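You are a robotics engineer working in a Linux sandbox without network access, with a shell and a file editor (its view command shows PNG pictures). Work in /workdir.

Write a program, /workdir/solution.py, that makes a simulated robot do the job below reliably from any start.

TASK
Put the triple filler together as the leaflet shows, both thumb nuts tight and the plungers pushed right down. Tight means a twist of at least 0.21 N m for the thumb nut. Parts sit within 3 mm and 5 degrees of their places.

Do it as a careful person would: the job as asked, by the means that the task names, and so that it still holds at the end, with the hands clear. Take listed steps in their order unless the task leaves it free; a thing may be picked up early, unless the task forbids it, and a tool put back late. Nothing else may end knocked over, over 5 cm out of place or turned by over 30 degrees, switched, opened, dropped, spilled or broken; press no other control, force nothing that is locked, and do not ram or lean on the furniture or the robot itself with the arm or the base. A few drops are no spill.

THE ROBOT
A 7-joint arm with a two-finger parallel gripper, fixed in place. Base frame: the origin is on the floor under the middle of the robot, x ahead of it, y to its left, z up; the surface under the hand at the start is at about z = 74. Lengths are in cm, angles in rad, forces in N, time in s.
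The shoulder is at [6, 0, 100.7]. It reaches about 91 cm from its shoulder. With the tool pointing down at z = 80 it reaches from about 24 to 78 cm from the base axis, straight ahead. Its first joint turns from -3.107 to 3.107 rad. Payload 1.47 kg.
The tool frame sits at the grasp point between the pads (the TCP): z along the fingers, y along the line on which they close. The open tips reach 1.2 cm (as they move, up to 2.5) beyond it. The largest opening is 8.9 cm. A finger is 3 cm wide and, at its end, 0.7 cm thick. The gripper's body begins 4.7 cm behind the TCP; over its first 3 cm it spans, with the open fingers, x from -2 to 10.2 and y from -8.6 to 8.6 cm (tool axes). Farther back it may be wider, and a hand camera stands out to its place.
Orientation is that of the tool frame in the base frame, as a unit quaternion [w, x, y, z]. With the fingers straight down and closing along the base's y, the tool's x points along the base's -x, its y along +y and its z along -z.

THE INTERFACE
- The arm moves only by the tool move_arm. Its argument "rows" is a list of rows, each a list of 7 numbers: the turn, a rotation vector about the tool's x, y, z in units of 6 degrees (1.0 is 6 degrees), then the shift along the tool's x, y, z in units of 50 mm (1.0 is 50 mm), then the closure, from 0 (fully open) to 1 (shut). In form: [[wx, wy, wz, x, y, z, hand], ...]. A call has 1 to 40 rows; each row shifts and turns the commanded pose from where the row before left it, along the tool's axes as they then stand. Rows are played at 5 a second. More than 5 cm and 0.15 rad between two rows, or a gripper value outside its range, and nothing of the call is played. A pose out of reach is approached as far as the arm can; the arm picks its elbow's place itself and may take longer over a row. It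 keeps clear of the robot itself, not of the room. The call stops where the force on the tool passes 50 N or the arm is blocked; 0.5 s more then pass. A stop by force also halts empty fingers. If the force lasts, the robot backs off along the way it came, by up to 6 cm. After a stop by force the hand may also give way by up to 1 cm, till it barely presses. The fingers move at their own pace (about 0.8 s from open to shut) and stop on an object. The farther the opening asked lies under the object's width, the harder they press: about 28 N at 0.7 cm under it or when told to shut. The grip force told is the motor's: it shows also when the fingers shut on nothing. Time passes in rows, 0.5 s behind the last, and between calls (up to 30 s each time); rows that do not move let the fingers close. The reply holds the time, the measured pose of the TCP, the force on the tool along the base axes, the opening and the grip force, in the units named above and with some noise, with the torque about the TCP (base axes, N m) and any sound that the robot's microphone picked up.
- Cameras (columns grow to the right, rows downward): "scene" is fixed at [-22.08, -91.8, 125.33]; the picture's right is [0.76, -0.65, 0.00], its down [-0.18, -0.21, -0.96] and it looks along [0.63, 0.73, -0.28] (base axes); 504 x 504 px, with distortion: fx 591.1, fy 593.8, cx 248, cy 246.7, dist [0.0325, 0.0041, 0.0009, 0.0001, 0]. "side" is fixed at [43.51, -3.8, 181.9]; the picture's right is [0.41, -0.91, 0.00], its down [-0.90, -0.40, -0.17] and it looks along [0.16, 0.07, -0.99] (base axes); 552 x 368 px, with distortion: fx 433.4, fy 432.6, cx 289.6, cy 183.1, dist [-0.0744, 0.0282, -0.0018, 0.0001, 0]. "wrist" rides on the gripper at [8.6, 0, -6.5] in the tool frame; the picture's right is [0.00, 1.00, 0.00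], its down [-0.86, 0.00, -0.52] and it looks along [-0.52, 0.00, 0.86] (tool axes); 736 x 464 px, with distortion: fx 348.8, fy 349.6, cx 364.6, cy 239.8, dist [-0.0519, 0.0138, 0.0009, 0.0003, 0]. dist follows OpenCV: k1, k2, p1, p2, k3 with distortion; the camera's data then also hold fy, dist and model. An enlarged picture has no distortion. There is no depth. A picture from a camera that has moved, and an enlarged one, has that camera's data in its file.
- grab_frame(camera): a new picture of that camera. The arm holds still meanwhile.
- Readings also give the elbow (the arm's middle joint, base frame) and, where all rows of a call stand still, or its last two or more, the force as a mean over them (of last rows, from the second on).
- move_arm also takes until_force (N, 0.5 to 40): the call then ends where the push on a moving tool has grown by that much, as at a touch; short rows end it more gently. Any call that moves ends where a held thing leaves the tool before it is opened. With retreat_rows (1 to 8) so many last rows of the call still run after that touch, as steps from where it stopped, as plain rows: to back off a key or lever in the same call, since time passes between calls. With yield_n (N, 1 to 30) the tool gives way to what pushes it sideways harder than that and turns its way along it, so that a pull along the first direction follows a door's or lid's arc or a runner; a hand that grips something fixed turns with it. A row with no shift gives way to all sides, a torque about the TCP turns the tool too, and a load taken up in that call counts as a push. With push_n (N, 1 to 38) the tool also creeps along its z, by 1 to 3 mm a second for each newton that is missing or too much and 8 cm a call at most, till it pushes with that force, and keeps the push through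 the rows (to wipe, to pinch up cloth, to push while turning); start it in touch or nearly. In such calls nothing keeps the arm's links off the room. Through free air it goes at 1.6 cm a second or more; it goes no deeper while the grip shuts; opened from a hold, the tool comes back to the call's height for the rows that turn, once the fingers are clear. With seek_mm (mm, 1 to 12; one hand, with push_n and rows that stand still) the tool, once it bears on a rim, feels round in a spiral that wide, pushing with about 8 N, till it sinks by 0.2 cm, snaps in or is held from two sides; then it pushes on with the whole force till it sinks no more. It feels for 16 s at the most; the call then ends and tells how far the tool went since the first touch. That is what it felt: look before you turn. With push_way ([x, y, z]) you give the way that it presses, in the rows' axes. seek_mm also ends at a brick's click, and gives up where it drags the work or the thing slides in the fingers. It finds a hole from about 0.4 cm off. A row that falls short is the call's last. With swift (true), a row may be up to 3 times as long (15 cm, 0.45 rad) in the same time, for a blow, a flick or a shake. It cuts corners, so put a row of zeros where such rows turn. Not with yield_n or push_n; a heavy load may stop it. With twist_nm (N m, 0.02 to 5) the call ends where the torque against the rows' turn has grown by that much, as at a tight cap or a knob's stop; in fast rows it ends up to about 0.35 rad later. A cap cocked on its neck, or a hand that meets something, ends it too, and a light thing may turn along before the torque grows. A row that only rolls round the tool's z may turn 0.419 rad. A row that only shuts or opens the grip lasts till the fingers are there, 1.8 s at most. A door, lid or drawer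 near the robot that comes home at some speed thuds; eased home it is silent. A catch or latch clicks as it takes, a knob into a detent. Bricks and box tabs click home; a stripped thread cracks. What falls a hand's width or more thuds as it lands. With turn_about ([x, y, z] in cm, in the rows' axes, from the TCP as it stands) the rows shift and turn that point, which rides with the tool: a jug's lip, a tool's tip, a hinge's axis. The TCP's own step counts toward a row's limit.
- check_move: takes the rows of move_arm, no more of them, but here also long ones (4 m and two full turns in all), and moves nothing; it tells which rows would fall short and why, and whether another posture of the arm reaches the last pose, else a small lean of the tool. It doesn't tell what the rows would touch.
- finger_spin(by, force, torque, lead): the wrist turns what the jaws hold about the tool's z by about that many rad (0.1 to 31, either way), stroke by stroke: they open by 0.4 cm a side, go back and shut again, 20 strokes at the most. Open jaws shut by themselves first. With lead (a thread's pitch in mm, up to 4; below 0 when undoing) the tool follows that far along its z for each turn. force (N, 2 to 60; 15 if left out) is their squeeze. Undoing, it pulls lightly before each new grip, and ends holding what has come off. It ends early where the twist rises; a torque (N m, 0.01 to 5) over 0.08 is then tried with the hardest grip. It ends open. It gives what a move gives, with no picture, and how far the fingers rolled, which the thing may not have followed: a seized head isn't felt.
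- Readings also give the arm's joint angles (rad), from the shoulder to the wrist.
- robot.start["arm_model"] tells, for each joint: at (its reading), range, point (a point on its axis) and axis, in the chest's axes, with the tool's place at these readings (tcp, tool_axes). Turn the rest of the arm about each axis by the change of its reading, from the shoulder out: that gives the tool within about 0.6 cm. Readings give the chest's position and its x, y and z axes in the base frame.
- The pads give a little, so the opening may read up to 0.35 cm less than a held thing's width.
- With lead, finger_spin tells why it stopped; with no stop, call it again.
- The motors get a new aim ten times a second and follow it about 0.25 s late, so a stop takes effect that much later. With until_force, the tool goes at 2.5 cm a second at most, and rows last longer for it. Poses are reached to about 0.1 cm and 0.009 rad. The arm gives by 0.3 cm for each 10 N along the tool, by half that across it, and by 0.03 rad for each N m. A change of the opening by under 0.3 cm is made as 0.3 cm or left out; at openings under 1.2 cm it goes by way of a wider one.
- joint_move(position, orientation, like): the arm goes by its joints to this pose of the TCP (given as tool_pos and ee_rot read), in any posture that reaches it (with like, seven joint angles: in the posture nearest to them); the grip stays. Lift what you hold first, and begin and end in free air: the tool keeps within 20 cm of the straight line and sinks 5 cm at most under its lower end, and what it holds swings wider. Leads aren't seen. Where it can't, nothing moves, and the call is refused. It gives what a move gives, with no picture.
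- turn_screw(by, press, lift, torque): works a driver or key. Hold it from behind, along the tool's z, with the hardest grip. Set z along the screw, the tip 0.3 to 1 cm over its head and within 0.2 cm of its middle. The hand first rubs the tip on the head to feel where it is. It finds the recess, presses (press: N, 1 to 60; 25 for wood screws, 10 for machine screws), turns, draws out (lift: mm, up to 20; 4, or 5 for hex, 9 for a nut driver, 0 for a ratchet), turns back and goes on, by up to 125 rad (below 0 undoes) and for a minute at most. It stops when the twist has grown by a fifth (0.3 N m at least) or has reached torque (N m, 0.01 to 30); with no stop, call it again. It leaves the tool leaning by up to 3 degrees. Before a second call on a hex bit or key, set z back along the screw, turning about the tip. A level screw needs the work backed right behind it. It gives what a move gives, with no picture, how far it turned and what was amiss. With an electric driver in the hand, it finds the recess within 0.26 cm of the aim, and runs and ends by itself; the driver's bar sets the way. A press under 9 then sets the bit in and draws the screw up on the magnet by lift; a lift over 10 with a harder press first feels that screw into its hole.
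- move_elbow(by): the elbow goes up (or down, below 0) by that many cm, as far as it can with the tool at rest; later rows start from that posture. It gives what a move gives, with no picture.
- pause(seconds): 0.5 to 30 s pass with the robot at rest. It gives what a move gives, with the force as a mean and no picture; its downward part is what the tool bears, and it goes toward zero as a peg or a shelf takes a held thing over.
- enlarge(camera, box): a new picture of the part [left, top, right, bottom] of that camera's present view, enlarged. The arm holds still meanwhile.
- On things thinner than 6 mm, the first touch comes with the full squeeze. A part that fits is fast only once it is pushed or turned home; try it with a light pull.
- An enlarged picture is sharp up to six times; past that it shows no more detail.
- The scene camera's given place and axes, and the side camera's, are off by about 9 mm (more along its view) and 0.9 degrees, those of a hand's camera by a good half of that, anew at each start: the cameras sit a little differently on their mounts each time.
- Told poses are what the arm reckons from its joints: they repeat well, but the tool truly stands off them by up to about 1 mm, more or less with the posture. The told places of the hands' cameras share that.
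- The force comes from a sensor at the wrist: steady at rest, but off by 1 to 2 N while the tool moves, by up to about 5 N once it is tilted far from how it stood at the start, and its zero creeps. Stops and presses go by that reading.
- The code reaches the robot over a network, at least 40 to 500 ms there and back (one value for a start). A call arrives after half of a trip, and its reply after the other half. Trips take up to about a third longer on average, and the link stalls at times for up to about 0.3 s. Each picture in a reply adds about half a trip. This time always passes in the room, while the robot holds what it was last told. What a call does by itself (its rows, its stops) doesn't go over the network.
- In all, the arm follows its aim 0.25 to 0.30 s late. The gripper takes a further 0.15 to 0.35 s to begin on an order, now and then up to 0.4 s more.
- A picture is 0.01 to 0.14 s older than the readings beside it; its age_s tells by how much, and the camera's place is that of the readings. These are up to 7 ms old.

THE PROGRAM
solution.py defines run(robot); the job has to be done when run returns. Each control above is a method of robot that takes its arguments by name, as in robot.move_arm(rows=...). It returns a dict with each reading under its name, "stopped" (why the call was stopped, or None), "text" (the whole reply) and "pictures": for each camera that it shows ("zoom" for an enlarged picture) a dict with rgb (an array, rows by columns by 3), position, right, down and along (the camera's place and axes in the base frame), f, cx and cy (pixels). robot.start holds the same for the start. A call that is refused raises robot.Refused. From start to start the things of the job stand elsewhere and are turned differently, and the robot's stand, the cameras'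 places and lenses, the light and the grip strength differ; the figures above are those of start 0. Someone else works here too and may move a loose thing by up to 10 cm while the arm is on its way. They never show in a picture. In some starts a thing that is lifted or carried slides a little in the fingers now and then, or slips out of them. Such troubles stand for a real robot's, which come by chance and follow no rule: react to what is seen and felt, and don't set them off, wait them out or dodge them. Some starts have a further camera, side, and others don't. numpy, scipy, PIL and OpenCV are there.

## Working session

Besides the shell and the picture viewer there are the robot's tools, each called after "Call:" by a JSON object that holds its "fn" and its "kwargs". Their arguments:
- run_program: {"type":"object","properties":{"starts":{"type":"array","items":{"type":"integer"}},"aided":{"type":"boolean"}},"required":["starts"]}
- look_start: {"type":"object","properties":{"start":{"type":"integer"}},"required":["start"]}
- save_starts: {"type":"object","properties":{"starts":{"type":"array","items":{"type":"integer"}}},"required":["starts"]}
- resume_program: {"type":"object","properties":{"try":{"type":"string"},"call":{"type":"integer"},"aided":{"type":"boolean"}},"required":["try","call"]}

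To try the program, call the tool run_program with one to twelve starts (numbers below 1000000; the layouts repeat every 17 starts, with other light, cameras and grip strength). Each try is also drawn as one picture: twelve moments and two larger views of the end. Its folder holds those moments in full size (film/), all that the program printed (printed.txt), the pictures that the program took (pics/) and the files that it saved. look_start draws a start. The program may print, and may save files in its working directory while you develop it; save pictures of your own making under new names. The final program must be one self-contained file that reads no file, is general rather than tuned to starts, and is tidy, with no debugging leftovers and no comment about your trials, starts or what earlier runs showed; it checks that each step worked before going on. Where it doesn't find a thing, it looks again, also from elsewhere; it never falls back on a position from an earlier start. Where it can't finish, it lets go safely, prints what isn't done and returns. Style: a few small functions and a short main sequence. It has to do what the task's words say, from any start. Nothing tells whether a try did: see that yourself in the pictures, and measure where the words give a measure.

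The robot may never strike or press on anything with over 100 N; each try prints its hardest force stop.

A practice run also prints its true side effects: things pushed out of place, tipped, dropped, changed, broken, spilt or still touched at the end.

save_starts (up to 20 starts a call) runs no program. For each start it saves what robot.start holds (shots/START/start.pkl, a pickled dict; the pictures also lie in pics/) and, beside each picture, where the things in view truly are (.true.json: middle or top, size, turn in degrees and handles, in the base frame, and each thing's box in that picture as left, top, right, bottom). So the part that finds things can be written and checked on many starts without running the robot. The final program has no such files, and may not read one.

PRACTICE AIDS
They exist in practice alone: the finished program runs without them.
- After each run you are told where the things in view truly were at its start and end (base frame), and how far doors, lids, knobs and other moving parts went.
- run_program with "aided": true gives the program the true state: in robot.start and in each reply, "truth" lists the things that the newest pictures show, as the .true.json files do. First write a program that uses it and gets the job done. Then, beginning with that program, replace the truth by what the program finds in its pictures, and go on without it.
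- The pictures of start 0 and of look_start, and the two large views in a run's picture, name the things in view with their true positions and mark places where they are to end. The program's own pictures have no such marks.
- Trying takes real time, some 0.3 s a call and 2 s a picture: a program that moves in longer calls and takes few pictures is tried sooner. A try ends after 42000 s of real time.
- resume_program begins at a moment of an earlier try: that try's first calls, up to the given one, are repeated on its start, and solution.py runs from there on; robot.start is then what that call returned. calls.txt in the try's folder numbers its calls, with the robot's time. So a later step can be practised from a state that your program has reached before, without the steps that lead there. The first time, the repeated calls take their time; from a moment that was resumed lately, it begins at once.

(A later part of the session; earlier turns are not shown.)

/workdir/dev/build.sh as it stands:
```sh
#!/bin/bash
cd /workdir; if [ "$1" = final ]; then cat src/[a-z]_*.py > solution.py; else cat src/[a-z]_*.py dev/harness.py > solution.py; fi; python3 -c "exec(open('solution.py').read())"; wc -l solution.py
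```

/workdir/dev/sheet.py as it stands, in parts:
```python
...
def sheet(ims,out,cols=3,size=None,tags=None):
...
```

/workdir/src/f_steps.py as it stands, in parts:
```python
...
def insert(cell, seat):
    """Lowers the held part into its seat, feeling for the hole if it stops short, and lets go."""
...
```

Call:
{"fn": "run_program", "kwargs": {"starts": [102,103,104,105,106,107,108,109,110]}}

```text
start 102: the program ran to its end; ended at 1160 s after 425 calls; force stops 0; side effects: none; picture: runs/034_start102/film.png
truly, at the start (base frame, cm): filler stand middle [51.6, 6.0, 81.1], turned -87.0 degrees; filler nozzle middle [65.9, -0.4, 76.0], turned 108.0 degrees; filler barrel middle [55.5, -12.1, 77.0], turned -31.0 degrees; filler plunger middle [55.5, 37.6, 78.2], turned -165.0 degrees; filler nozzle middle [78.1, 21.9, 76.0], turned -96.0 degrees; filler barrel middle [62.4, -7.9, 77.0], turned 117.0 degrees; filler plunger middle [53.1, 23.6, 78.2], turned -132.0 degrees; filler nozzle middle [66.3, 12.4, 76.0], turned 133.0 degrees; filler barrel middle [71.7, -11.6, 77.0], turned -2.0 degrees; filler plunger middle [69.2, 23.4, 78.8], turned -94.0 degrees; clamp plate middle [71.1, -27.3, 75.9], turned -89.0 degrees; thumb nut middle [77.5, 12.6, 74.7], turned 142.0 degrees; thumb nut middle [78.1, 5.2, 74.7], turned -44.0 degrees
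truly, at the end (base frame, cm): filler stand middle [51.1, 6.2, 81.1], turned -89.0 degrees; filler nozzle middle [51.2, 1.2, 79.0], turned 13.0 degrees; filler barrel middle [51.1, 6.3, 82.9], turned 53.0 degrees; filler plunger middle [51.0, 11.2, 85.3], turned -143.0 degrees; filler nozzle middle [51.0, 11.2, 79.0], turned -53.0 degrees; filler barrel middle [51.2, 1.2, 82.9], turned -179.0 degrees; filler plunger middle [51.2, 1.2, 85.3], turned 166.0 degrees; filler nozzle middle [51.1, 6.3, 79.0], turned -176.0 degrees; filler barrel middle [51.0, 11.2, 82.9], turned 71.0 degrees; filler plunger middle [51.1, 6.3, 85.3], turned -50.0 degrees; clamp plate middle [51.1, 6.3, 86.2], turned 91.0 degrees; thumb nut middle [51.0, 16.0, 87.2], turned -61.0 degrees; thumb nut middle [51.3, -3.6, 87.3], turned 7.0 degrees; plate rest middle [71.1, -27.3, 74.8], turned -89.0 degrees
Setback: the nozzle was not seen in its seat
The filler is assembled.

start 103: the program ran to its end; ended at 1328 s after 423 calls; force stops 0; side effects: none; picture: runs/034_start103/film.png
truly, at the start (base frame, cm): filler stand middle [54.3, 5.8, 81.1], turned -103.0 degrees; filler nozzle middle [79.4, 43.7, 76.0], turned -98.0 degrees; filler barrel middle [76.3, -2.6, 77.0], turned 65.0 degrees; filler plunger middle [51.4, 39.0, 78.2], turned -135.0 degrees; filler nozzle middle [78.6, 34.8, 76.0], turned -128.0 degrees; filler barrel middle [57.3, -28.7, 77.0], turned -31.0 degrees; filler plunger middle [50.6, 27.2, 78.2], turned -12.0 degrees; filler nozzle middle [65.3, 48.6, 76.0], turned 128.0 degrees; filler barrel middle [55.5, -21.0, 77.0], turned 170.0 degrees; filler plunger middle [70.0, 26.0, 78.8], turned -90.0 degrees; clamp plate middle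 [71.1, -19.3, 75.9], turned -92.0 degrees; thumb nut middle [66.6, -3.6, 74.7], turned -99.0 degrees; thumb nut middle [66.0, 8.0, 74.7], turned 116.0 degrees
truly, at the end (base frame, cm): filler stand middle [54.3, 5.8, 81.1], turned -103.0 degrees; filler nozzle middle [55.4, 10.6, 79.0], turned -80.0 degrees; filler barrel middle [53.2, 1.1, 82.9], turned 45.0 degrees; filler plunger middle [55.4, 10.6, 85.3], turned -124.0 degrees; filler nozzle middle [53.2, 1.0, 79.0], turned 178.0 degrees; filler barrel middle [55.4, 10.6, 82.9], turned 46.0 degrees; filler plunger middle [53.2, 1.0, 85.3], turned -45.0 degrees; filler nozzle middle [54.3, 5.8, 79.0], turned 72.0 degrees; filler barrel middle [54.3, 5.8, 82.9], turned -113.0 degrees; filler plunger middle [54.3, 5.8, 85.3], turned -54.0 degrees; clamp plate middle [54.2, 5.8, 86.2], turned 77.0 degrees; thumb nut middle [56.4, 15.4, 87.2], turned 90.0 degrees; thumb nut middle [52.2, -3.7, 87.2], turned 152.0 degrees; plate rest middle [71.1, -19.3, 74.8], turned -92.0 degrees
The filler is assembled.

start 104: the program ran to its end; ended at 1523 s after 521 calls; force stops 0; side effects: none; picture: runs/034_start104/film.png
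truly, at the start (base frame, cm): filler stand middle [64.5, 3.8, 81.1], turned -90.0 degrees; filler nozzle middle [81.5, 39.2, 76.0], turned 4.0 degrees; filler barrel middle [76.9, -8.0, 77.0], turned 138.0 degrees; filler plunger middle [61.1, 44.5, 78.2], turned 119.0 degrees; filler nozzle middle [49.3, 5.4, 76.0], turned 29.0 degrees; filler barrel middle [54.3, -1.5, 77.0], turned -38.0 degrees; filler plunger middle [58.3, 30.7, 78.8], turned -88.0 degrees; filler nozzle middle [48.5, 13.1, 76.0], turned -130.0 degrees; filler barrel middle [44.3, -16.0, 77.0], turned 46.0 degrees; filler plunger middle [58.5, 24.7, 78.8], turned -88.0 degrees; clamp plate middle [69.6, -23.6, 75.9], turned -97.0 degrees; thumb nut middle [72.8, 18.9, 74.7], turned -95.0 degrees; thumb nut middle [74.0, 6.3, 74.7], turned 163.0 degrees; filler rack middle [54.8, 30.6, 75.7], turned -88.0 degrees
truly, at the end (base frame, cm): filler stand middle [64.5, 3.8, 81.1], turned -90.0 degrees; filler nozzle middle [64.5, 8.8, 79.0], turned 48.0 degrees; filler barrel middle [64.5, 3.8, 82.9], turned -141.0 degrees; filler plunger middle [64.5, 8.7, 85.3], turned 138.0 degrees; filler nozzle middle [64.5, 3.8, 79.0], turned 59.0 degrees; filler barrel middle [64.5, -1.2, 82.9], turned -88.0 degrees; filler plunger middle [64.5, 3.8, 85.3], turned -55.0 degrees; filler nozzle middle [64.5, -1.1, 79.0], turned 154.0 degrees; filler barrel middle [64.5, 8.7, 82.9], turned 122.0 degrees; filler plunger middle [64.5, -1.2, 85.3], turned -149.0 degrees; clamp plate middle [64.4, 3.8, 86.2], turned 90.0 degrees; thumb nut middle [64.4, 13.6, 87.2], turned 85.0 degrees; thumb nut middle [64.5, -6.0, 87.3], turned -138.0 degrees; plate rest middle [69.6, -23.6, 74.8], turned -97.0 degrees
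Setback: the nozzle is not where it was
Setback: stopped in row 5: the held thing left the tool
The filler is assembled.

start 105: the program ran to its end; ended at 1190 s after 405 calls; force stops 0; side effects: none; picture: runs/034_start105/film.png
truly, at the start (base frame, cm): filler stand middle [63.1, 2.8, 81.1], turned -92.0 degrees; filler nozzle middle [48.7, 19.2, 76.0], turned 42.0 degrees; filler barrel middle [46.1, 3.1, 77.0], turned 83.0 degrees; filler plunger middle [52.0, 33.1, 78.2], turned 41.0 degrees; filler nozzle middle [76.0, 13.8, 76.0], turned -122.0 degrees; filler barrel middle [51.6, -3.4, 77.0], turned 38.0 degrees; filler plunger middle [68.7, 26.1, 78.8], turned -88.0 degrees; filler nozzle middle [52.1, 7.6, 76.0], turned -112.0 degrees; filler barrel middle [48.6, -32.4, 77.0], turned -123.0 degrees; filler plunger middle [68.9, 20.1, 78.8], turned -88.0 degrees; clamp plate middle [64.9, -24.8, 75.9], turned -80.0 degrees; thumb nut middle [77.2, -3.5, 74.7], turned -106.0 degrees; thumb nut middle [79.9, 5.3, 74.7], turned 3.0 degrees; plate rest middle [64.9, -24.8, 74.8], turned -80.0 degrees; filler rack middle [65.2, 26.0, 75.7], turned -88.0 degrees
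truly, at the end (base frame, cm): filler stand middle [63.1, 2.8, 81.1], turned -92.0 degrees; filler nozzle middle [63.3, 7.7, 79.0], turned 68.0 degrees; filler barrel middle [63.2, 2.8, 82.9], turned 142.0 degrees; filler plunger middle [63.4, 7.7, 85.3], turned 73.0 degrees; filler nozzle middle [63.1, 2.8, 79.0], turned -61.0 degrees; filler barrel middle [63.1, -2.1, 82.9], turned 70.0 degrees; filler plunger middle [63.1, 2.9, 85.3], turned -52.0 degrees; filler nozzle middle [63.0, -2.1, 79.0], turned -177.0 degrees; filler barrel middle [63.3, 7.7, 82.9], turned -21.0 degrees; filler plunger middle [63.1, -2.1, 85.3], turned -149.0 degrees; clamp plate middle [63.1, 2.9, 86.2], turned 88.0 degrees; thumb nut middle [62.8, -7.0, 87.3], turned -67.0 degrees; thumb nut middle [63.4, 12.6, 87.2], turned 168.0 degrees; plate rest middle [64.9, -24.8, 74.8], turned -80.0 degrees
The filler is assembled.

start 106: the program ran to its end; ended at 1516 s after 585 calls; force stops 0; side effects: none; picture: runs/034_start106/film.png
truly, at the start (base frame, cm): filler stand middle [54.6, 8.9, 81.1], turned 4.0 degrees; filler nozzle middle [77.9, 30.0, 76.0], turned -86.0 degrees; filler barrel middle [45.3, -6.1, 77.0], turned 89.0 degrees; filler plunger middle [49.2, 31.3, 78.2], turned -77.0 degrees; filler nozzle middle [73.3, 8.8, 76.0], turned 74.0 degrees; filler barrel middle [52.9, -9.7, 77.0], turned -42.0 degrees; filler plunger middle [46.7, 20.7, 78.2], turned 33.0 degrees; filler nozzle middle [71.5, 16.4, 76.0], turned 154.0 degrees; filler barrel middle [61.1, -5.7, 77.0], turned 126.0 degrees; filler plunger middle [70.0, 26.0, 78.8], turned -90.0 degrees; clamp plate middle [71.9, -25.3, 75.9], turned -91.0 degrees; thumb nut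 middle [74.2, 3.0, 74.7], turned -106.0 degrees; thumb nut middle [68.7, -3.1, 74.7], turned -17.0 degrees
truly, at the end (base frame, cm): filler stand middle [54.6, 8.9, 81.1], turned 4.0 degrees; filler nozzle middle [59.6, 9.3, 79.0], turned -74.0 degrees; filler barrel middle [54.7, 8.9, 82.9], turned 106.0 degrees; filler plunger middle [59.7, 9.3, 85.3], turned -109.0 degrees; filler nozzle middle [54.6, 8.9, 79.0], turned 90.0 degrees; filler barrel middle [59.6, 9.4, 82.9], turned -20.0 degrees; filler plunger middle [49.6, 8.6, 85.3], turned 3.0 degrees; filler nozzle middle [49.5, 8.5, 79.0], turned 107.0 degrees; filler barrel middle [49.6, 8.6, 82.9], turned 129.0 degrees; filler plunger middle [54.7, 8.9, 85.3], turned -106.0 degrees; clamp plate middle [54.6, 9.0, 86.2], turned 4.0 degrees; thumb nut middle [64.3, 9.6, 87.2], turned 31.0 degrees; thumb nut middle [44.8, 8.1, 87.3], turned 107.0 degrees; plate rest middle [71.9, -25.3, 74.8], turned -91.0 degrees
Setback: the clamp plate was not seen in its seat
Setback: the stand is not where it was
Setback: the stand is not where it was
Setback: the stand is not where it was
Setback: the stand is not where it was
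Setback: the plunger is not where it was
The filler is assembled.

start 107: the program ran to its end; ended at 971 s after 423 calls; force stops 0; side effects: none; picture: runs/034_start107/film.png
truly, at the start (base frame, cm): filler stand middle [52.4, -7.6, 81.1], turned 104.0 degrees; filler nozzle middle [75.5, 10.7, 76.0], turned 25.0 degrees; filler barrel middle [79.2, -25.4, 77.0], turned -177.0 degrees; filler plunger middle [70.3, 26.5, 78.2], turned 82.0 degrees; filler nozzle middle [81.9, 25.1, 76.0], turned -155.0 degrees; filler barrel middle [52.1, -40.9, 77.0], turned -64.0 degrees; filler plunger middle [58.6, 24.0, 78.8], turned -102.0 degrees; filler nozzle middle [64.3, -1.1, 76.0], turned -174.0 degrees; filler barrel middle [53.3, -26.0, 77.0], turned 152.0 degrees; filler plunger middle [59.9, 10.0, 78.2], turned 64.0 degrees; clamp plate middle [65.9, -28.2, 75.9], turned -87.0 degrees; thumb nut middle [79.6, -10.3, 74.7], turned -90.0 degrees; thumb nut middle [76.0, -15.1, 74.7], turned 71.0 degrees; filler rack middle [55.1, 24.7, 75.7], turned -102.0 degrees; plate rest middle [65.9, -28.2, 74.8], turned -87.0 degrees
truly, at the end (base frame, cm): filler stand middle [52.6, -7.4, 81.1], turned 104.0 degrees; filler nozzle middle [52.6, -7.5, 79.0], turned -9.0 degrees; filler barrel middle [79.2, -25.4, 77.0], turned -177.0 degrees; filler plunger middle [70.3, 26.5, 78.2], turned 82.0 degrees; filler nozzle middle [51.1, -1.7, 79.0], turned 5.0 degrees; filler barrel middle [52.1, -40.9, 77.0], turned -64.0 degrees; filler plunger middle [58.6, 24.0, 78.8], turned -102.0 degrees; filler nozzle middle [53.8, -12.2, 79.0], turned 157.0 degrees; filler barrel middle [53.3, -26.0, 77.0], turned 152.0 degrees; filler plunger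 middle [59.9, 10.0, 78.2], turned 64.0 degrees; clamp plate middle [65.9, -28.2, 75.9], turned -87.0 degrees; thumb nut middle [79.6, -10.3, 74.7], turned -90.0 degrees; thumb nut middle [76.0, -15.1, 74.7], turned 71.0 degrees; plate rest middle [65.9, -28.2, 74.8], turned -87.0 degrees
Setback: stopped in row 10: the held thing left the tool
Setback: the nozzle is not where it was
Setback: no nozzle was found that the hand can take
Setback: the nozzle is not where it was
Setback: the nozzle was not seen in its seat
Setback: no nozzle was found that the hand can take
Setback: no nozzle was found that the hand can take
Setback: no nozzle was found that the hand can take
Setback: no nozzle was found that the hand can take
Setback: no nozzle was found that the hand can take
Setback: the nozzle is not where it was
Setback: no nozzle was found that the hand can take
Setback: no nozzle was found that the hand can take
Setback: no nozzle was found that the hand can take
Setback: no nozzle was found that the hand can take
Not done: hanging the nozzles in the stand, setting the barrels on, laying the clamp plate on, screwing the thumb nuts tight, pushing the plungers in

start 108: the program ran to its end; ended at 1448 s after 474 calls; force stops 0; side effects: none; picture: runs/034_start108/film.png
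truly, at the start (base frame, cm): filler stand middle [63.8, -0.2, 81.1], turned -88.0 degrees; filler nozzle middle [52.2, 35.4, 76.0], turned -97.0 degrees; filler barrel middle [51.2, -7.5, 77.0], turned 148.0 degrees; filler plunger middle [59.3, 40.8, 78.2], turned -119.0 degrees; filler nozzle middle [81.8, 25.8, 76.0], turned -116.0 degrees; filler barrel middle [51.4, -27.0, 77.0], turned 39.0 degrees; filler plunger middle [67.8, 29.6, 78.8], turned -108.0 degrees; filler nozzle middle [50.6, 18.3, 76.0], turned -72.0 degrees; filler barrel middle [73.9, -10.8, 77.0], turned 139.0 degrees; filler plunger middle [58.9, 16.2, 78.2], turned 106.0 degrees; clamp plate middle [68.5, -28.1, 75.9], turned -79.0 degrees; thumb nut middle [76.4, 8.3, 74.7], turned 31.0 degrees; thumb nut middle [74.8, 2.3, 74.7], turned 136.0 degrees; filler rack middle [64.5, 30.7, 75.7], turned -108.0 degrees
truly, at the end (base frame, cm): filler stand middle [64.1, -0.1, 81.1], turned -88.0 degrees; filler nozzle middle [63.9, 4.9, 79.0], turned -126.0 degrees; filler barrel middle [64.3, -5.1, 82.9], turned 108.0 degrees; filler plunger middle [63.9, 4.8, 85.3], turned -94.0 degrees; filler nozzle middle [64.2, -0.1, 79.0], turned 180.0 degrees; filler barrel middle [63.9, 4.9, 82.9], turned 129.0 degrees; filler plunger middle [64.2, -0.2, 85.3], turned 168.0 degrees; filler nozzle middle [64.2, -5.1, 79.0], turned -166.0 degrees; filler barrel middle [64.2, -0.2, 82.9], turned 94.0 degrees; filler plunger middle [64.3, -5.1, 85.3], turned 120.0 degrees; clamp plate middle [64.0, -0.2, 86.2], turned -88.0 degrees; thumb nut middle [63.7, 9.7, 87.2], turned 178.0 degrees; thumb nut middle [64.5, -9.9, 87.3], turned -180.0 degrees; plate rest middle [68.5, -28.1, 74.8], turned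 -79.0 degrees
Setback: the nozzle is not where it was
The filler is assembled.

start 109: the program ran to its end; ended at 1209 s after 443 calls; force stops 0; side effects: none; picture: runs/034_start109/film.png
truly, at the start (base frame, cm): filler stand middle [51.2, -5.3, 81.1], turned 12.0 degrees; filler nozzle middle [78.0, 11.7, 76.0], turned -69.0 degrees; filler barrel middle [55.2, -22.6, 77.0], turned 73.0 degrees; filler plunger middle [51.0, 36.2, 78.2], turned 27.0 degrees; filler nozzle middle [77.8, 2.4, 76.0], turned -151.0 degrees; filler barrel middle [79.0, -14.0, 77.0], turned -156.0 degrees; filler plunger middle [52.1, 20.3, 78.2], turned 78.0 degrees; filler nozzle middle [49.0, 7.8, 76.0], turned 42.0 degrees; filler barrel middle [48.7, -29.9, 77.0], turned 168.0 degrees; filler plunger middle [60.1, 14.3, 78.2], turned -105.0 degrees; clamp plate middle [66.7, -27.2, 75.9], turned -107.0 degrees; thumb nut middle [68.5, 1.5, 74.7], turned 169.0 degrees; thumb nut middle [74.8, -5.5, 74.7], turned 159.0 degrees; plate rest middle [66.7, -27.2, 74.8], turned -107.0 degrees
truly, at the end (base frame, cm): filler stand middle [51.2, -5.3, 81.1], turned 12.0 degrees; filler nozzle middle [56.1, -4.2, 79.0], turned -82.0 degrees; filler barrel middle [46.5, -6.3, 82.9], turned 71.0 degrees; filler plunger middle [56.2, -4.1, 85.3], turned -15.0 degrees; filler nozzle middle [51.2, -5.3, 79.0], turned -156.0 degrees; filler barrel middle [56.2, -4.2, 82.9], turned -151.0 degrees; filler plunger middle [51.3, -5.3, 85.3], turned 58.0 degrees; filler nozzle middle [46.4, -6.3, 79.0], turned 27.0 degrees; filler barrel middle [51.3, -5.3, 82.9], turned -155.0 degrees; filler plunger middle [46.4, -6.3, 85.3], turned -124.0 degrees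; clamp plate middle [51.3, -5.2, 86.2], turned 12.0 degrees; thumb nut middle [41.6, -7.4, 87.3], turned -160.0 degrees; thumb nut middle [60.8, -3.2, 87.2], turned -42.0 degrees; filler rack middle [66.5, 27.0, 75.7], turned -90.0 degrees
Setback: the plunger is not where it was
The filler is assembled.

start 110: the program ran to its end; ended at 1353 s after 469 calls; force stops 0; side effects: none; picture: runs/034_start110/film.png
truly, at the start (base frame, cm): filler stand middle [54.2, -9.3, 81.1], turned 85.0 degrees; filler nozzle middle [64.7, 0.2, 76.0], turned -102.0 degrees; filler barrel middle [55.3, -29.0, 77.0], turned 139.0 degrees; filler plunger middle [52.5, 11.7, 78.2], turned 94.0 degrees; filler nozzle middle [73.5, -9.7, 76.0], turned 105.0 degrees; filler barrel middle [81.7, -41.1, 77.0], turned 177.0 degrees; filler plunger middle [72.8, 18.0, 78.8], turned -90.0 degrees; filler nozzle middle [80.3, 10.2, 76.0], turned 175.0 degrees; filler barrel middle [51.8, -43.0, 77.0], turned -170.0 degrees; filler plunger middle [70.8, 4.8, 78.2], turned -144.0 degrees; clamp plate middle [70.5, -37.5, 75.9], turned -84.0 degrees; thumb nut middle [71.9, -1.1, 74.7], turned -73.0 degrees; thumb nut middle [72.5, -18.1, 74.7], turned -40.0 degrees
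truly, at the end (base frame, cm): filler stand middle [54.2, -9.3, 81.1], turned 85.0 degrees; filler nozzle middle [53.8, -14.3, 79.0], turned -170.0 degrees; filler barrel middle [53.8, -14.2, 82.9], turned 130.0 degrees; filler plunger middle [53.7, -14.2, 85.3], turned 83.0 degrees; filler nozzle middle [54.2, -9.3, 79.0], turned 29.0 degrees; filler barrel middle [54.6, -4.4, 82.9], turned -74.0 degrees; filler plunger middle [54.6, -4.4, 85.3], turned -169.0 degrees; filler nozzle middle [54.6, -4.4, 79.0], turned -149.0 degrees; filler barrel middle [54.3, -9.3, 82.9], turned 169.0 degrees; filler plunger middle [54.2, -9.3, 85.3], turned 129.0 degrees; clamp plate middle [54.1, -9.3, 86.2], turned -95.0 degrees; thumb nut middle [53.3, -19.1, 87.2], turned -4.0 degrees; thumb nut middle [55.0, 0.5, 87.2], turned 127.0 degrees; filler rack middle [69.3, 18.0, 75.7], turned -90.0 degrees
Setback: the hand touched something on its way
Setback: the hand touched something on its way
The filler is assembled.
```

```bash
cd /workdir && ls runs/034_start107 runs/034_start107/film; ls runs/034_start107/pics | head -8; ls runs/034_start107/pics | wc -l; awk '{printf "%s:%s ", $1, substr($4,1,1)}' runs/034_start107/calls.txt | cut -c1-1500; cat dev/sheet.py
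```

```text
runs/034_start107:
calls.txt
film
film.png
pics
printed.txt
solution.py

runs/034_start107/film:
00_0s.png
01_28s.png
02_50s.png
03_115s.png
04_152s.png
05_202s.png
06_273s.png
07_382s.png
08_493s.png
09_628s.png
10_790s.png
11_971s.png
000_scene.json
000_scene.png
000_side.json
000_side.png
000_wrist.json
000_wrist.png
001_wrist.json
001_wrist.png
424
1:g 2:m 3:j 4:j 5:p 6:e 7:j 8:p 9:e 10:j 11:p 12:e 13:j 14:p 15:e 16:j 17:p 18:e 19:j 20:p 21:e 22:j 23:p 24:e 25:e 26:e 27:e 28:j 29:p 30:e 31:e 32:e 33:e 34:j 35:p 36:e 37:e 38:e 39:e 40:m 41:m 42:j 43:m 44:p 45:e 46:m 47:m 48:m 49:p 50:e 51:m 52:p 53:e 54:p 55:e 56:m 57:m 58:m 59:m 60:p 61:e 62:m 63:m 64:j 65:m 66:p 67:e 68:m 69:m 70:m 71:p 72:e 73:m 74:p 75:e 76:p 77:e 78:m 79:m 80:m 81:m 82:p 83:e 84:m 85:m 86:j 87:m 88:p 89:e 90:m 91:m 92:m 93:p 94:e 95:m 96:m 97:j 98:p 99:e 100:e 101:e 102:e 103:j 104:p 105:e 106:e 107:e 108:e 109:j 110:p 111:e 112:e 113:e 114:e 115:m 116:m 117:j 118:m 119:m 120:p 121:e 122:m 123:j 124:p 125:e 126:e 127:e 128:e 129:j 130:p 131:e 132:e 133:e 134:e 135:j 136:p 137:e 138:e 139:e 140:e 141:m 142:j 143:p 144:e 145:e 146:e 147:e 148:j 149:p 150:e 151:e 152:e 153:e 154:j 155:p 156:e 157:e 158:e 159:e 160:m 161:m 162:j 163:m 164:p 165:e 166:m 167:m 168:m 169:p 170:e 171:m 172:m 173:m 174:m 175:m 176:m 177:m 178:j 179:j 180:m 181:p 182:e 183:m 184:j 185:p 186:e 187:e 188:e 189:e 190:j 191:p 192:e 193:e 194:e 195:e 196:j 197:p 198:e 199:e 200:e 201:e 202:m 203:m 204:j 205:m 206:m 207:p 208:e 209:m 210:m 211:m 212:p 213:e 214:m 215:m 216:m 217:p 218:e 219:p 220:e 221:m 222:m 223:m 224:m 225:p 226:e 227:m 228:j 229:p 230:e 231:e 232:e 233:e 234:j 235:p 236:e 237:e 238:e 239:e 240:j 241:p 242:e 243:e 244:e 245:e 246:m 247:j 248:p 249:e 250:e 251:e 252:e 253:j 254:p 255:e 256:e 257:e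 258:e 259:j 260:p 261:e 262:e 263:e 264:e 265:m 266:j 267:p 268:e 
import pickle,cv2,numpy as np,sys
def sheet(ims,out,cols=3,size=None,tags=None):
    H=max(i.shape[0] for i in ims); W=max(i.shape[1] for i in ims)
    L=[]
    for k,r in enumerate(ims):
        im=np.zeros((H,W,3),np.uint8); im[:r.shape[0],:r.shape[1]]=r[:,:,::-1]
        if size: im=cv2.resize(im,None,fx=size,fy=size,interpolation=cv2.INTER_AREA)
        if tags: cv2.putText(im,str(tags[k]),(5,20),0,0.6,(0,0,255),2)
        L.append(im)
    L+=[L[0]*0]*((-len(L))%cols)
    cv2.imwrite(out,np.vstack([np.hstack(L[i:i+cols]) for i in range(0,len(L),cols)]))
if __name__=='__main__':
    z=pickle.load(open(sys.argv[1],'rb'))
    idx=list(range(len(z)))
    idx=eval('idx['+sys.argv[2]+']') if ':' in sys.argv[2] else eval('['+sys.argv[2]+']')
    sheet([z[i]['rgb'] for i in idx],sys.argv[5] if len(sys.argv)>5 else 'pics/z.png',int(sys.argv[3]),float(sys.argv[4]),[f"{i} {z[i].get('tag','')}" for i in idx])
```

View /workdir/runs/034_start107/film.png

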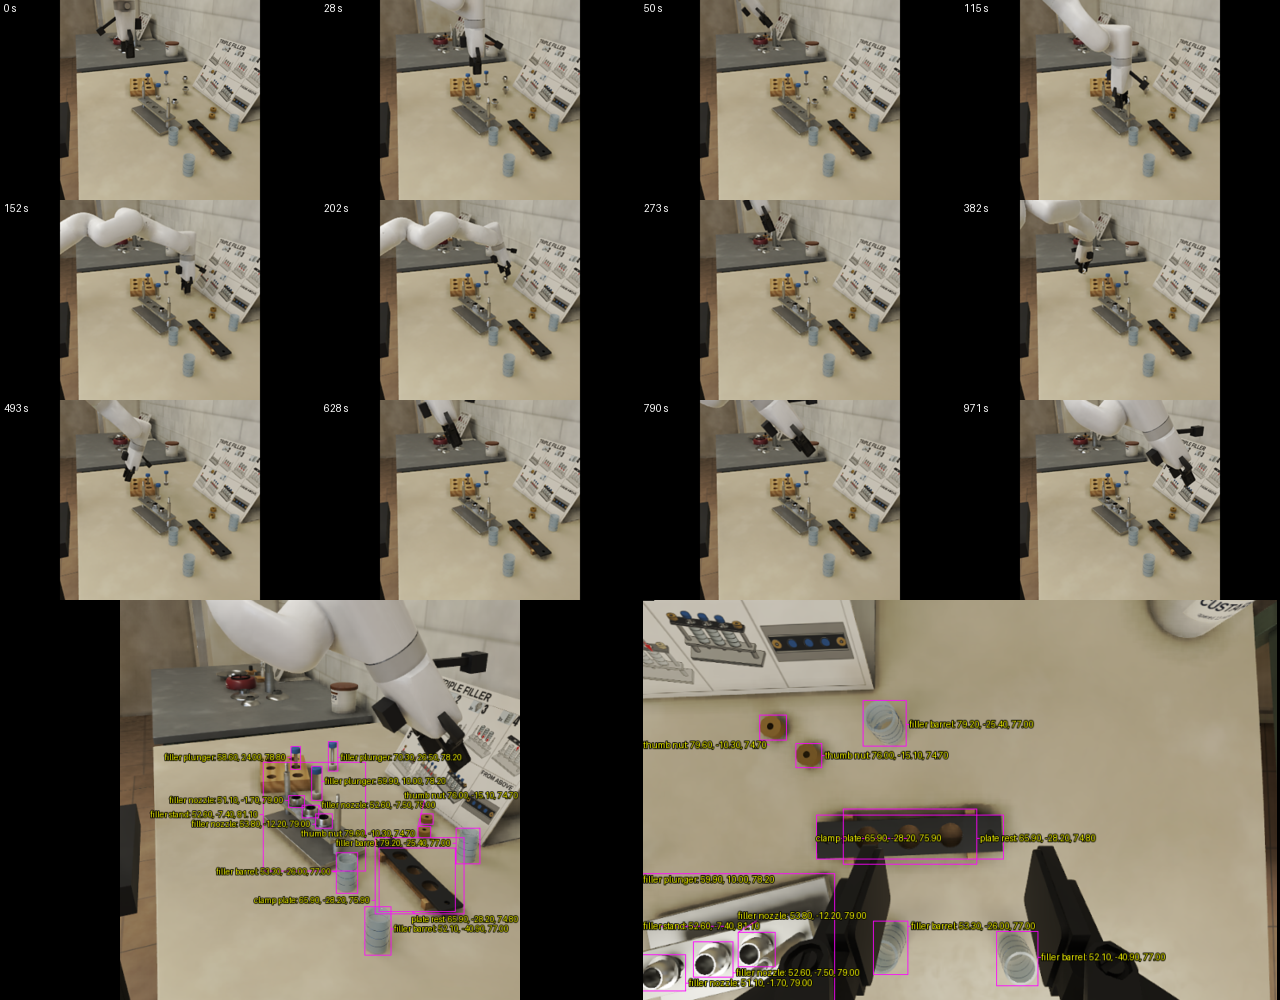

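```bash
cd /workdir && cat > dev/u.py <<'E'
# u.py run calls cols scale : pictures of an unlogged run by call number
import sys,glob,os,cv2
sys.path.insert(0,'/workdir/dev')
from sheet import sheet
def pics(run):
    ns=[int(l.split()[0]) for l in open(f'/workdir/runs/{run}/calls.txt') if 'enlarge' in l]
    fs=sorted(glob.glob(f'/workdir/runs/{run}/pics/*_zoom.png'),key=lambda n:int(os.path.basename(n).split('_')[0]))
    return dict(zip(ns,fs))
if __name__=='__main__':
    P=pics(sys.argv[1]); ns=eval('['+sys.argv[2]+']')
    sheet([cv2.imread(P[n])[:,:,::-1] for n in ns],'/workdir/pics/z.png',int(sys.argv[3]),float(sys.argv[4]),ns)
E
python3 dev/u.py 034_start107 213,218,220,226 2 0.8; sed -n 214,226p runs/034_start107/calls.txt | tr '\n' ';'
```

```text
214 492.7 s move_arm;215 511.7 s move_arm;216 512.8 s move_arm;217 514.1 s pause;218 514.5 s enlarge;219 516.0 s pause;220 516.4 s enlarge;221 517.9 s move_arm;222 519.9 s move_arm;223 521.4 s move_arm;224 523.7 s move_arm;225 525.1 s pause;226 525.4 s enlarge;
```

View /workdir/pics/z.png

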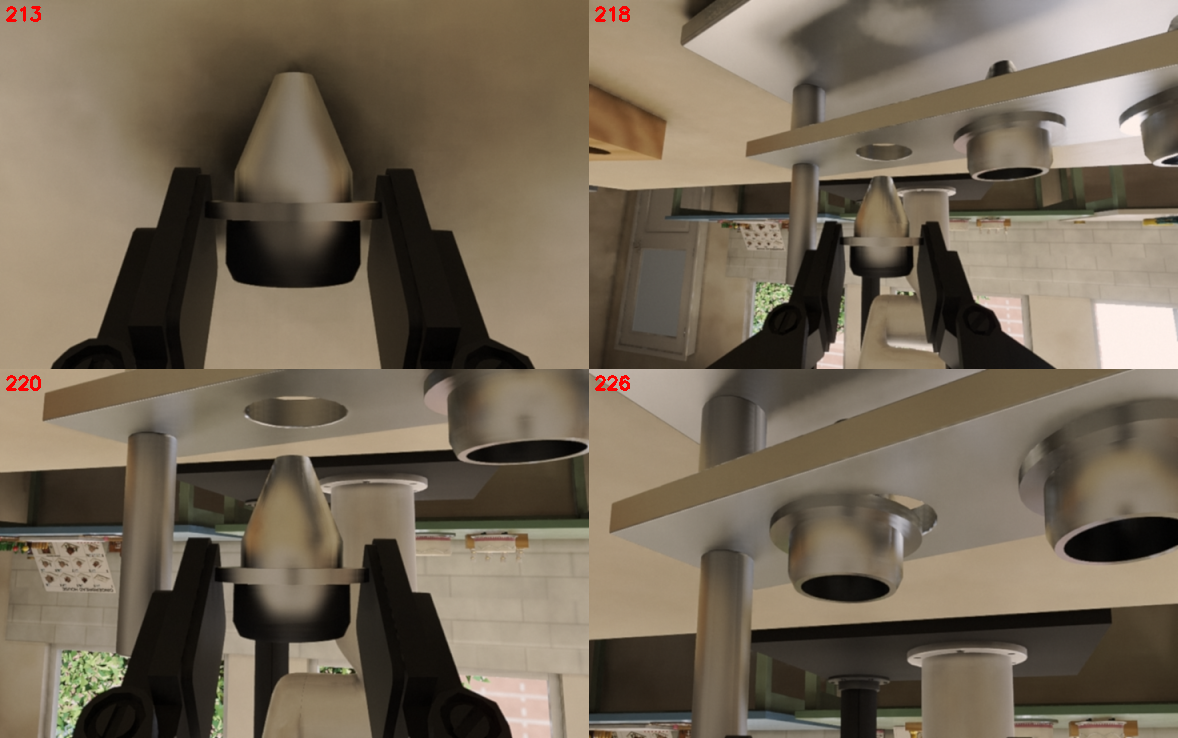

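```bash
cd /workdir && for s in 102 106 110; do echo == $s; awk '{printf "%s", (substr($4,1,1)=="e"? "e"$1" " : substr($4,1,1))}' runs/034_start$s/calls.txt | sed -E 's/jpe([0-9]+) e[0-9]+ e[0-9]+ e[0-9]+ /Q\1 /g; s/p//g'; echo; done
```

```text
== 102
gmje5 je8 je11 je14 je17 je20 Q23 Q29 Q35 mmjme44 mmme49 me52 e54 mmmme60 mQ64 Q70 Q76 mmjme85 mmme90 me93 e95 mmmme101 mmjme107 mmme112 mme116 e118 mmmme124 mmjme130 mmme135 me138 e140 mmmme146 mmjme152 mmme157 me160 e162 mmmme168 mmjme174 mmme179 me182 e184 mmmme190 mmjme196 mmme201 mme205 e207 mmmme213 mmjme219 mmme224 mme228 e230 mmmme236 mmjme242 mmme247 me250 e252 mmmmmme260 mmjme266 mmmfmfmmmjme279 mmmfmfmfmmmjme294 mmmfmmmjme305 mmmfmmmjmme317 mmme322 mme326 e328 mmmme334 mmjme340 mmme345 me348 e350 mmmme356 mmjme362 mmme367 mme371 e373 mmmme379 mmjme385 mmmmmjme394 mmmmmjme403 mmmmQ410 Q416 Q422 
== 106
gmje5 je8 je11 je14 je17 je20 Q23 Q29 Q35 mmjme44 mmme49 mme53 e55 mmmme61 mmjme67 mmme72 me75 e77 mmmme83 mmjmme90 mmme95 me98 e100 mmmme106 mmjme112 mmme117 me120 e122 mmmme128 mmjme134 mmme139 me142 e144 mmmme150 mmjme156 mmme161 me164 mme168 e170 mme174 mmmme180 mmjme186 mmme191 mme195 e197 mmmmmmme206 e208 mmmmmme216 mQ220 Q226 Q232 mQ239 Q245 Q251 mQ258 Q264 Q270 mQ277 Q283 Q289 mQ296 Q302 Q308 mmjme317 mmme322 mme326 e328 mmmme334 mmjmme341 mmme346 mme350 e352 mmmme358 mmjme364 mmme369 me372 e374 mmmmmme382 mmjme388 mjmmmfmfmmmjme403 mmmfmfmfmmmjme418 mmmfmmmjme429 mmmfmmmjme440 mjmmmfmmmjme453 mQ457 Q463 Q469 mmjme478 mmme483 me486 e488 mmmme494 mmjme500 mmme505 me508 e510 mmmmme517 mmjme523 mmme528 me531 e533 mmmme539 mmjme545 mmmmmjme554 mmmmmjme563 mmmmQ570 Q576 Q582 
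== 110
gmje5 je8 je11 je14 je17 je20 Q23 Q29 Q35 mmjme44 mmme49 me52 e54 mmmme60 mmjme66 mmme71 me74 e76 mmmme82 mmjme88 mmme93 mme97 e99 mmmme105 mmjme111 mmme116 mmmmmmmmmmQ129 Q135 Q141 mmjme150 mmme155 me158 e160 mmmme166 mmjme172 mmme177 mme181 e183 mmmme189 mmjme195 mmme200 mme204 e206 mmmme212 mmjjme219 mmme224 me227 e229 mmmme235 mmjme241 mmme246 mme250 e252 mmmme258 mmjme264 mmme269 me272 e274 mmmmme281 mmjme287 mmmfmfmmmjme300 mmmfmfmfmmmjme315 mmmfmfmmmjme328 mmmfmmmjme339 mmmfmmmjme350 mmmfmmmjme361 mmme366 me369 e371 mmmme377 mmjme383 mmme388 me391 e393 mmmmme400 mmjme406 mmme411 mme415 e417 mmmme423 mmjme429 mmmmmjme438 mmmmmjme447 mmmmQ454 Q460 Q466 
```

```bash
cd /workdir && python3 dev/u.py 034_start102 49,52,54,60 2 0.7; cp pics/z.png pics/z1.png; python3 dev/u.py 034_start106 195,197,206,208,216,228 2 0.7
```

```text
(no output)
```

View /workdir/pics/z1.png

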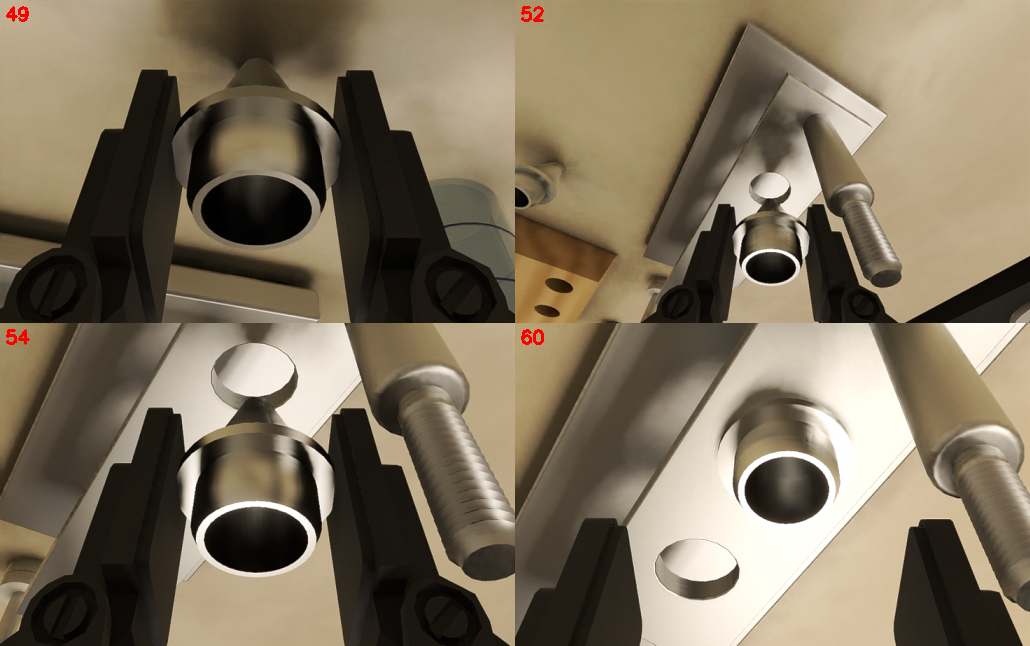

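View /workdir/pics/z.png

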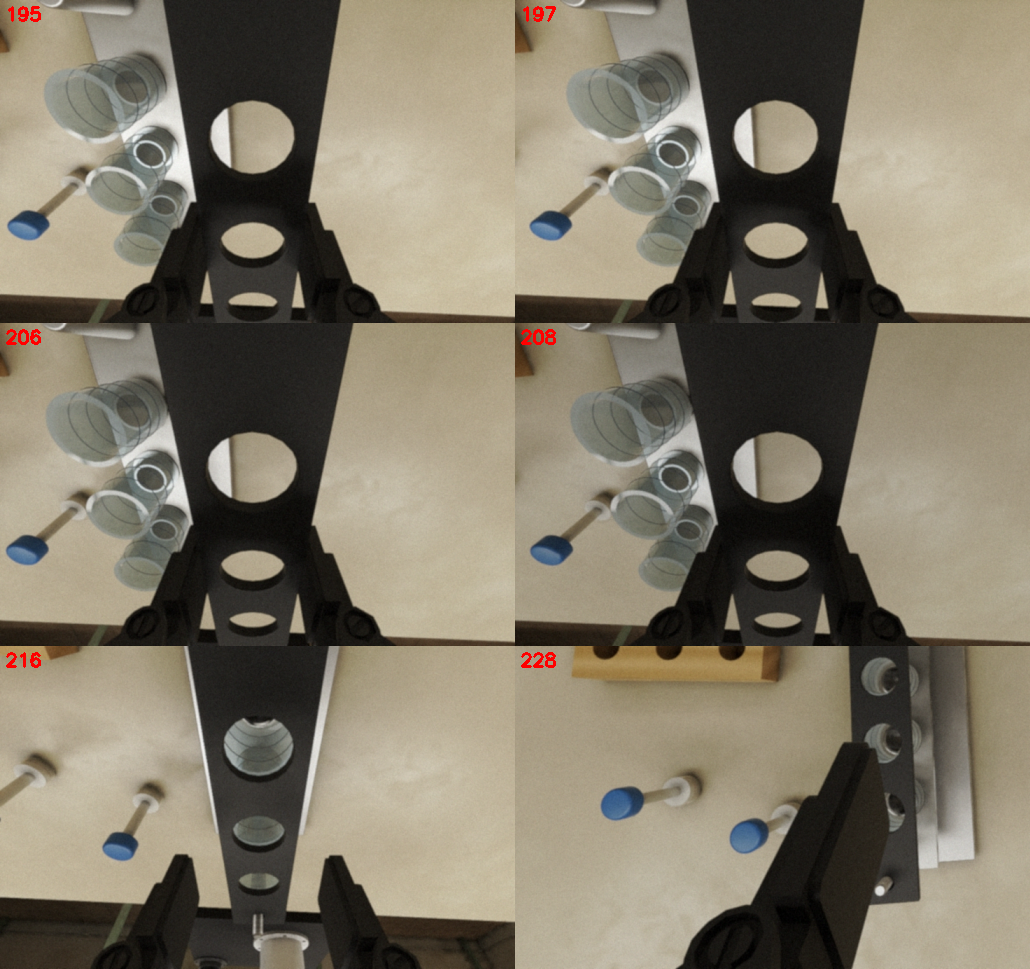

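```bash
cd /workdir && dev/build.sh
```

```text
1638 solution.py
```

Call:
{"fn": "run_program", "kwargs": {"starts": [106,107,110], "aided": true}}

```text
start 106: the program ran to its end; ended at 1286 s after 420 calls; force stops 0; side effects: none; picture: runs/035_start106/film.png
truly, at the start (base frame, cm): filler stand middle [54.6, 8.9, 81.1], turned 4.0 degrees; filler nozzle middle [77.9, 30.0, 76.0], turned -86.0 degrees; filler barrel middle [45.3, -6.1, 77.0], turned 89.0 degrees; filler plunger middle [49.2, 31.3, 78.2], turned -77.0 degrees; filler nozzle middle [73.3, 8.8, 76.0], turned 74.0 degrees; filler barrel middle [52.9, -9.7, 77.0], turned -42.0 degrees; filler plunger middle [46.7, 20.7, 78.2], turned 33.0 degrees; filler nozzle middle [71.5, 16.4, 76.0], turned 154.0 degrees; filler barrel middle [61.1, -5.7, 77.0], turned 126.0 degrees; filler plunger middle [70.0, 26.0, 78.8], turned -90.0 degrees; clamp plate middle [71.9, -25.3, 75.9], turned -91.0 degrees; thumb nut middle [74.2, 3.0, 74.7], turned -106.0 degrees; thumb nut middle [68.7, -3.1, 74.7], turned -17.0 degrees
truly, at the end (base frame, cm): filler stand middle [54.6, 8.9, 81.1], turned 4.0 degrees; filler nozzle middle [59.5, 9.3, 79.0], turned -52.0 degrees; filler barrel middle [54.7, 8.9, 82.9], turned 113.0 degrees; filler plunger middle [59.4, 9.3, 85.3], turned -100.0 degrees; filler nozzle middle [54.6, 8.9, 79.0], turned 83.0 degrees; filler barrel middle [59.4, 9.3, 82.9], turned -30.0 degrees; filler plunger middle [49.7, 8.5, 85.3], turned 12.0 degrees; filler nozzle middle [49.6, 8.5, 79.0], turned 129.0 degrees; filler barrel middle [49.7, 8.5, 82.9], turned 144.0 degrees; filler plunger middle [54.7, 8.9, 85.3], turned -111.0 degrees;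 clamp plate middle [54.6, 9.0, 86.2], turned 4.0 degrees; thumb nut middle [64.3, 9.6, 87.2], turned 2.0 degrees; thumb nut middle [44.8, 8.1, 87.3], turned 37.0 degrees; plate rest middle [71.9, -25.3, 74.8], turned -91.0 degrees
The filler is assembled.
cpu 112 s, 99 pics, 299 MB

start 107: the program ran to its end; ended at 1321 s after 410 calls; force stops 0; side effects: none; picture: runs/035_start107/film.png
truly, at the start (base frame, cm): filler stand middle [52.4, -7.6, 81.1], turned 104.0 degrees; filler nozzle middle [75.5, 10.7, 76.0], turned 25.0 degrees; filler barrel middle [79.2, -25.4, 77.0], turned -177.0 degrees; filler plunger middle [70.3, 26.5, 78.2], turned 82.0 degrees; filler nozzle middle [81.9, 25.1, 76.0], turned -155.0 degrees; filler barrel middle [52.1, -40.9, 77.0], turned -64.0 degrees; filler plunger middle [58.6, 24.0, 78.8], turned -102.0 degrees; filler nozzle middle [64.3, -1.1, 76.0], turned -174.0 degrees; filler barrel middle [53.3, -26.0, 77.0], turned 152.0 degrees; filler plunger middle [59.9, 10.0, 78.2], turned 64.0 degrees; clamp plate middle [65.9, -28.2, 75.9], turned -87.0 degrees; thumb nut middle [79.6, -10.3, 74.7], turned -90.0 degrees; thumb nut middle [76.0, -15.1, 74.7], turned 71.0 degrees; filler rack middle [55.1, 24.7, 75.7], turned -102.0 degrees; plate rest middle [65.9, -28.2, 74.8], turned -87.0 degrees
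truly, at the end (base frame, cm): filler stand middle [52.4, -7.5, 81.1], turned 104.0 degrees; filler nozzle middle [52.5, -7.5, 79.0], turned -21.0 degrees; filler barrel middle [52.5, -7.4, 82.9], turned 148.0 degrees; filler plunger middle [51.4, -2.6, 85.3], turned 10.0 degrees; filler nozzle middle [51.3, -2.7, 79.0], turned -103.0 degrees; filler barrel middle [51.3, -2.6, 82.9], turned -73.0 degrees; filler plunger middle [52.5, -7.5, 85.3], turned -173.0 degrees; filler nozzle middle [53.6, -12.4, 79.0], turned 163.0 degrees; filler barrel middle [53.7, -12.3, 82.9], turned -174.0 degrees; filler plunger middle [53.7, -12.4, 85.3], turned 75.0 degrees; clamp plate middle [52.4, -7.5, 86.2], turned -76.0 degrees; thumb nut middle [50.1, 2.0, 87.2], turned 57.0 degrees; thumb nut middle [54.8, -17.0, 87.2], turned 108.0 degrees; filler rack middle [55.1, 24.7, 75.7], turned -102.0 degrees
The filler is assembled.
cpu 82 s, 97 pics, 286 MB

start 110: the program ran to its end; ended at 1164 s after 414 calls; force stops 0; side effects: none; picture: runs/035_start110/film.png
truly, at the start (base frame, cm): filler stand middle [54.2, -9.3, 81.1], turned 85.0 degrees; filler nozzle middle [64.7, 0.2, 76.0], turned -102.0 degrees; filler barrel middle [55.3, -29.0, 77.0], turned 139.0 degrees; filler plunger middle [52.5, 11.7, 78.2], turned 94.0 degrees; filler nozzle middle [73.5, -9.7, 76.0], turned 105.0 degrees; filler barrel middle [81.7, -41.1, 77.0], turned 177.0 degrees; filler plunger middle [72.8, 18.0, 78.8], turned -90.0 degrees; filler nozzle middle [80.3, 10.2, 76.0], turned 175.0 degrees; filler barrel middle [51.8, -43.0, 77.0], turned -170.0 degrees; filler plunger middle [70.8, 4.8, 78.2], turned -144.0 degrees; clamp plate middle [70.5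, -37.5, 75.9], turned -84.0 degrees; thumb nut middle [71.9, -1.1, 74.7], turned -73.0 degrees; thumb nut middle [72.5, -18.1, 74.7], turned -40.0 degrees
truly, at the end (base frame, cm): filler stand middle [54.2, -9.3, 81.1], turned 85.0 degrees; filler nozzle middle [53.8, -14.3, 79.0], turned -166.0 degrees; filler barrel middle [53.9, -14.3, 82.9], turned 119.0 degrees; filler plunger middle [53.8, -14.3, 85.3], turned 71.0 degrees; filler nozzle middle [54.2, -9.3, 79.0], turned 56.0 degrees; filler barrel middle [54.6, -4.4, 82.9], turned -66.0 degrees; filler plunger middle [54.6, -4.4, 85.3], turned -49.0 degrees; filler nozzle middle [54.6, -4.3, 79.0], turned -148.0 degrees; filler barrel middle [54.2, -9.3, 82.9], turned 171.0 degrees; filler plunger middle [54.3, -9.3, 85.3], turned 135.0 degrees; clamp plate middle [54.1, -9.3, 86.2], turned -95.0 degrees; thumb nut middle [53.3, -19.1, 87.3], turned 12.0 degrees; thumb nut middle [55.0, 0.5, 87.2], turned 130.0 degrees; filler rack middle [69.3, 18.0, 75.7], turned -90.0 degrees
The filler is assembled.
cpu 57 s, 98 pics, 292 MB
```

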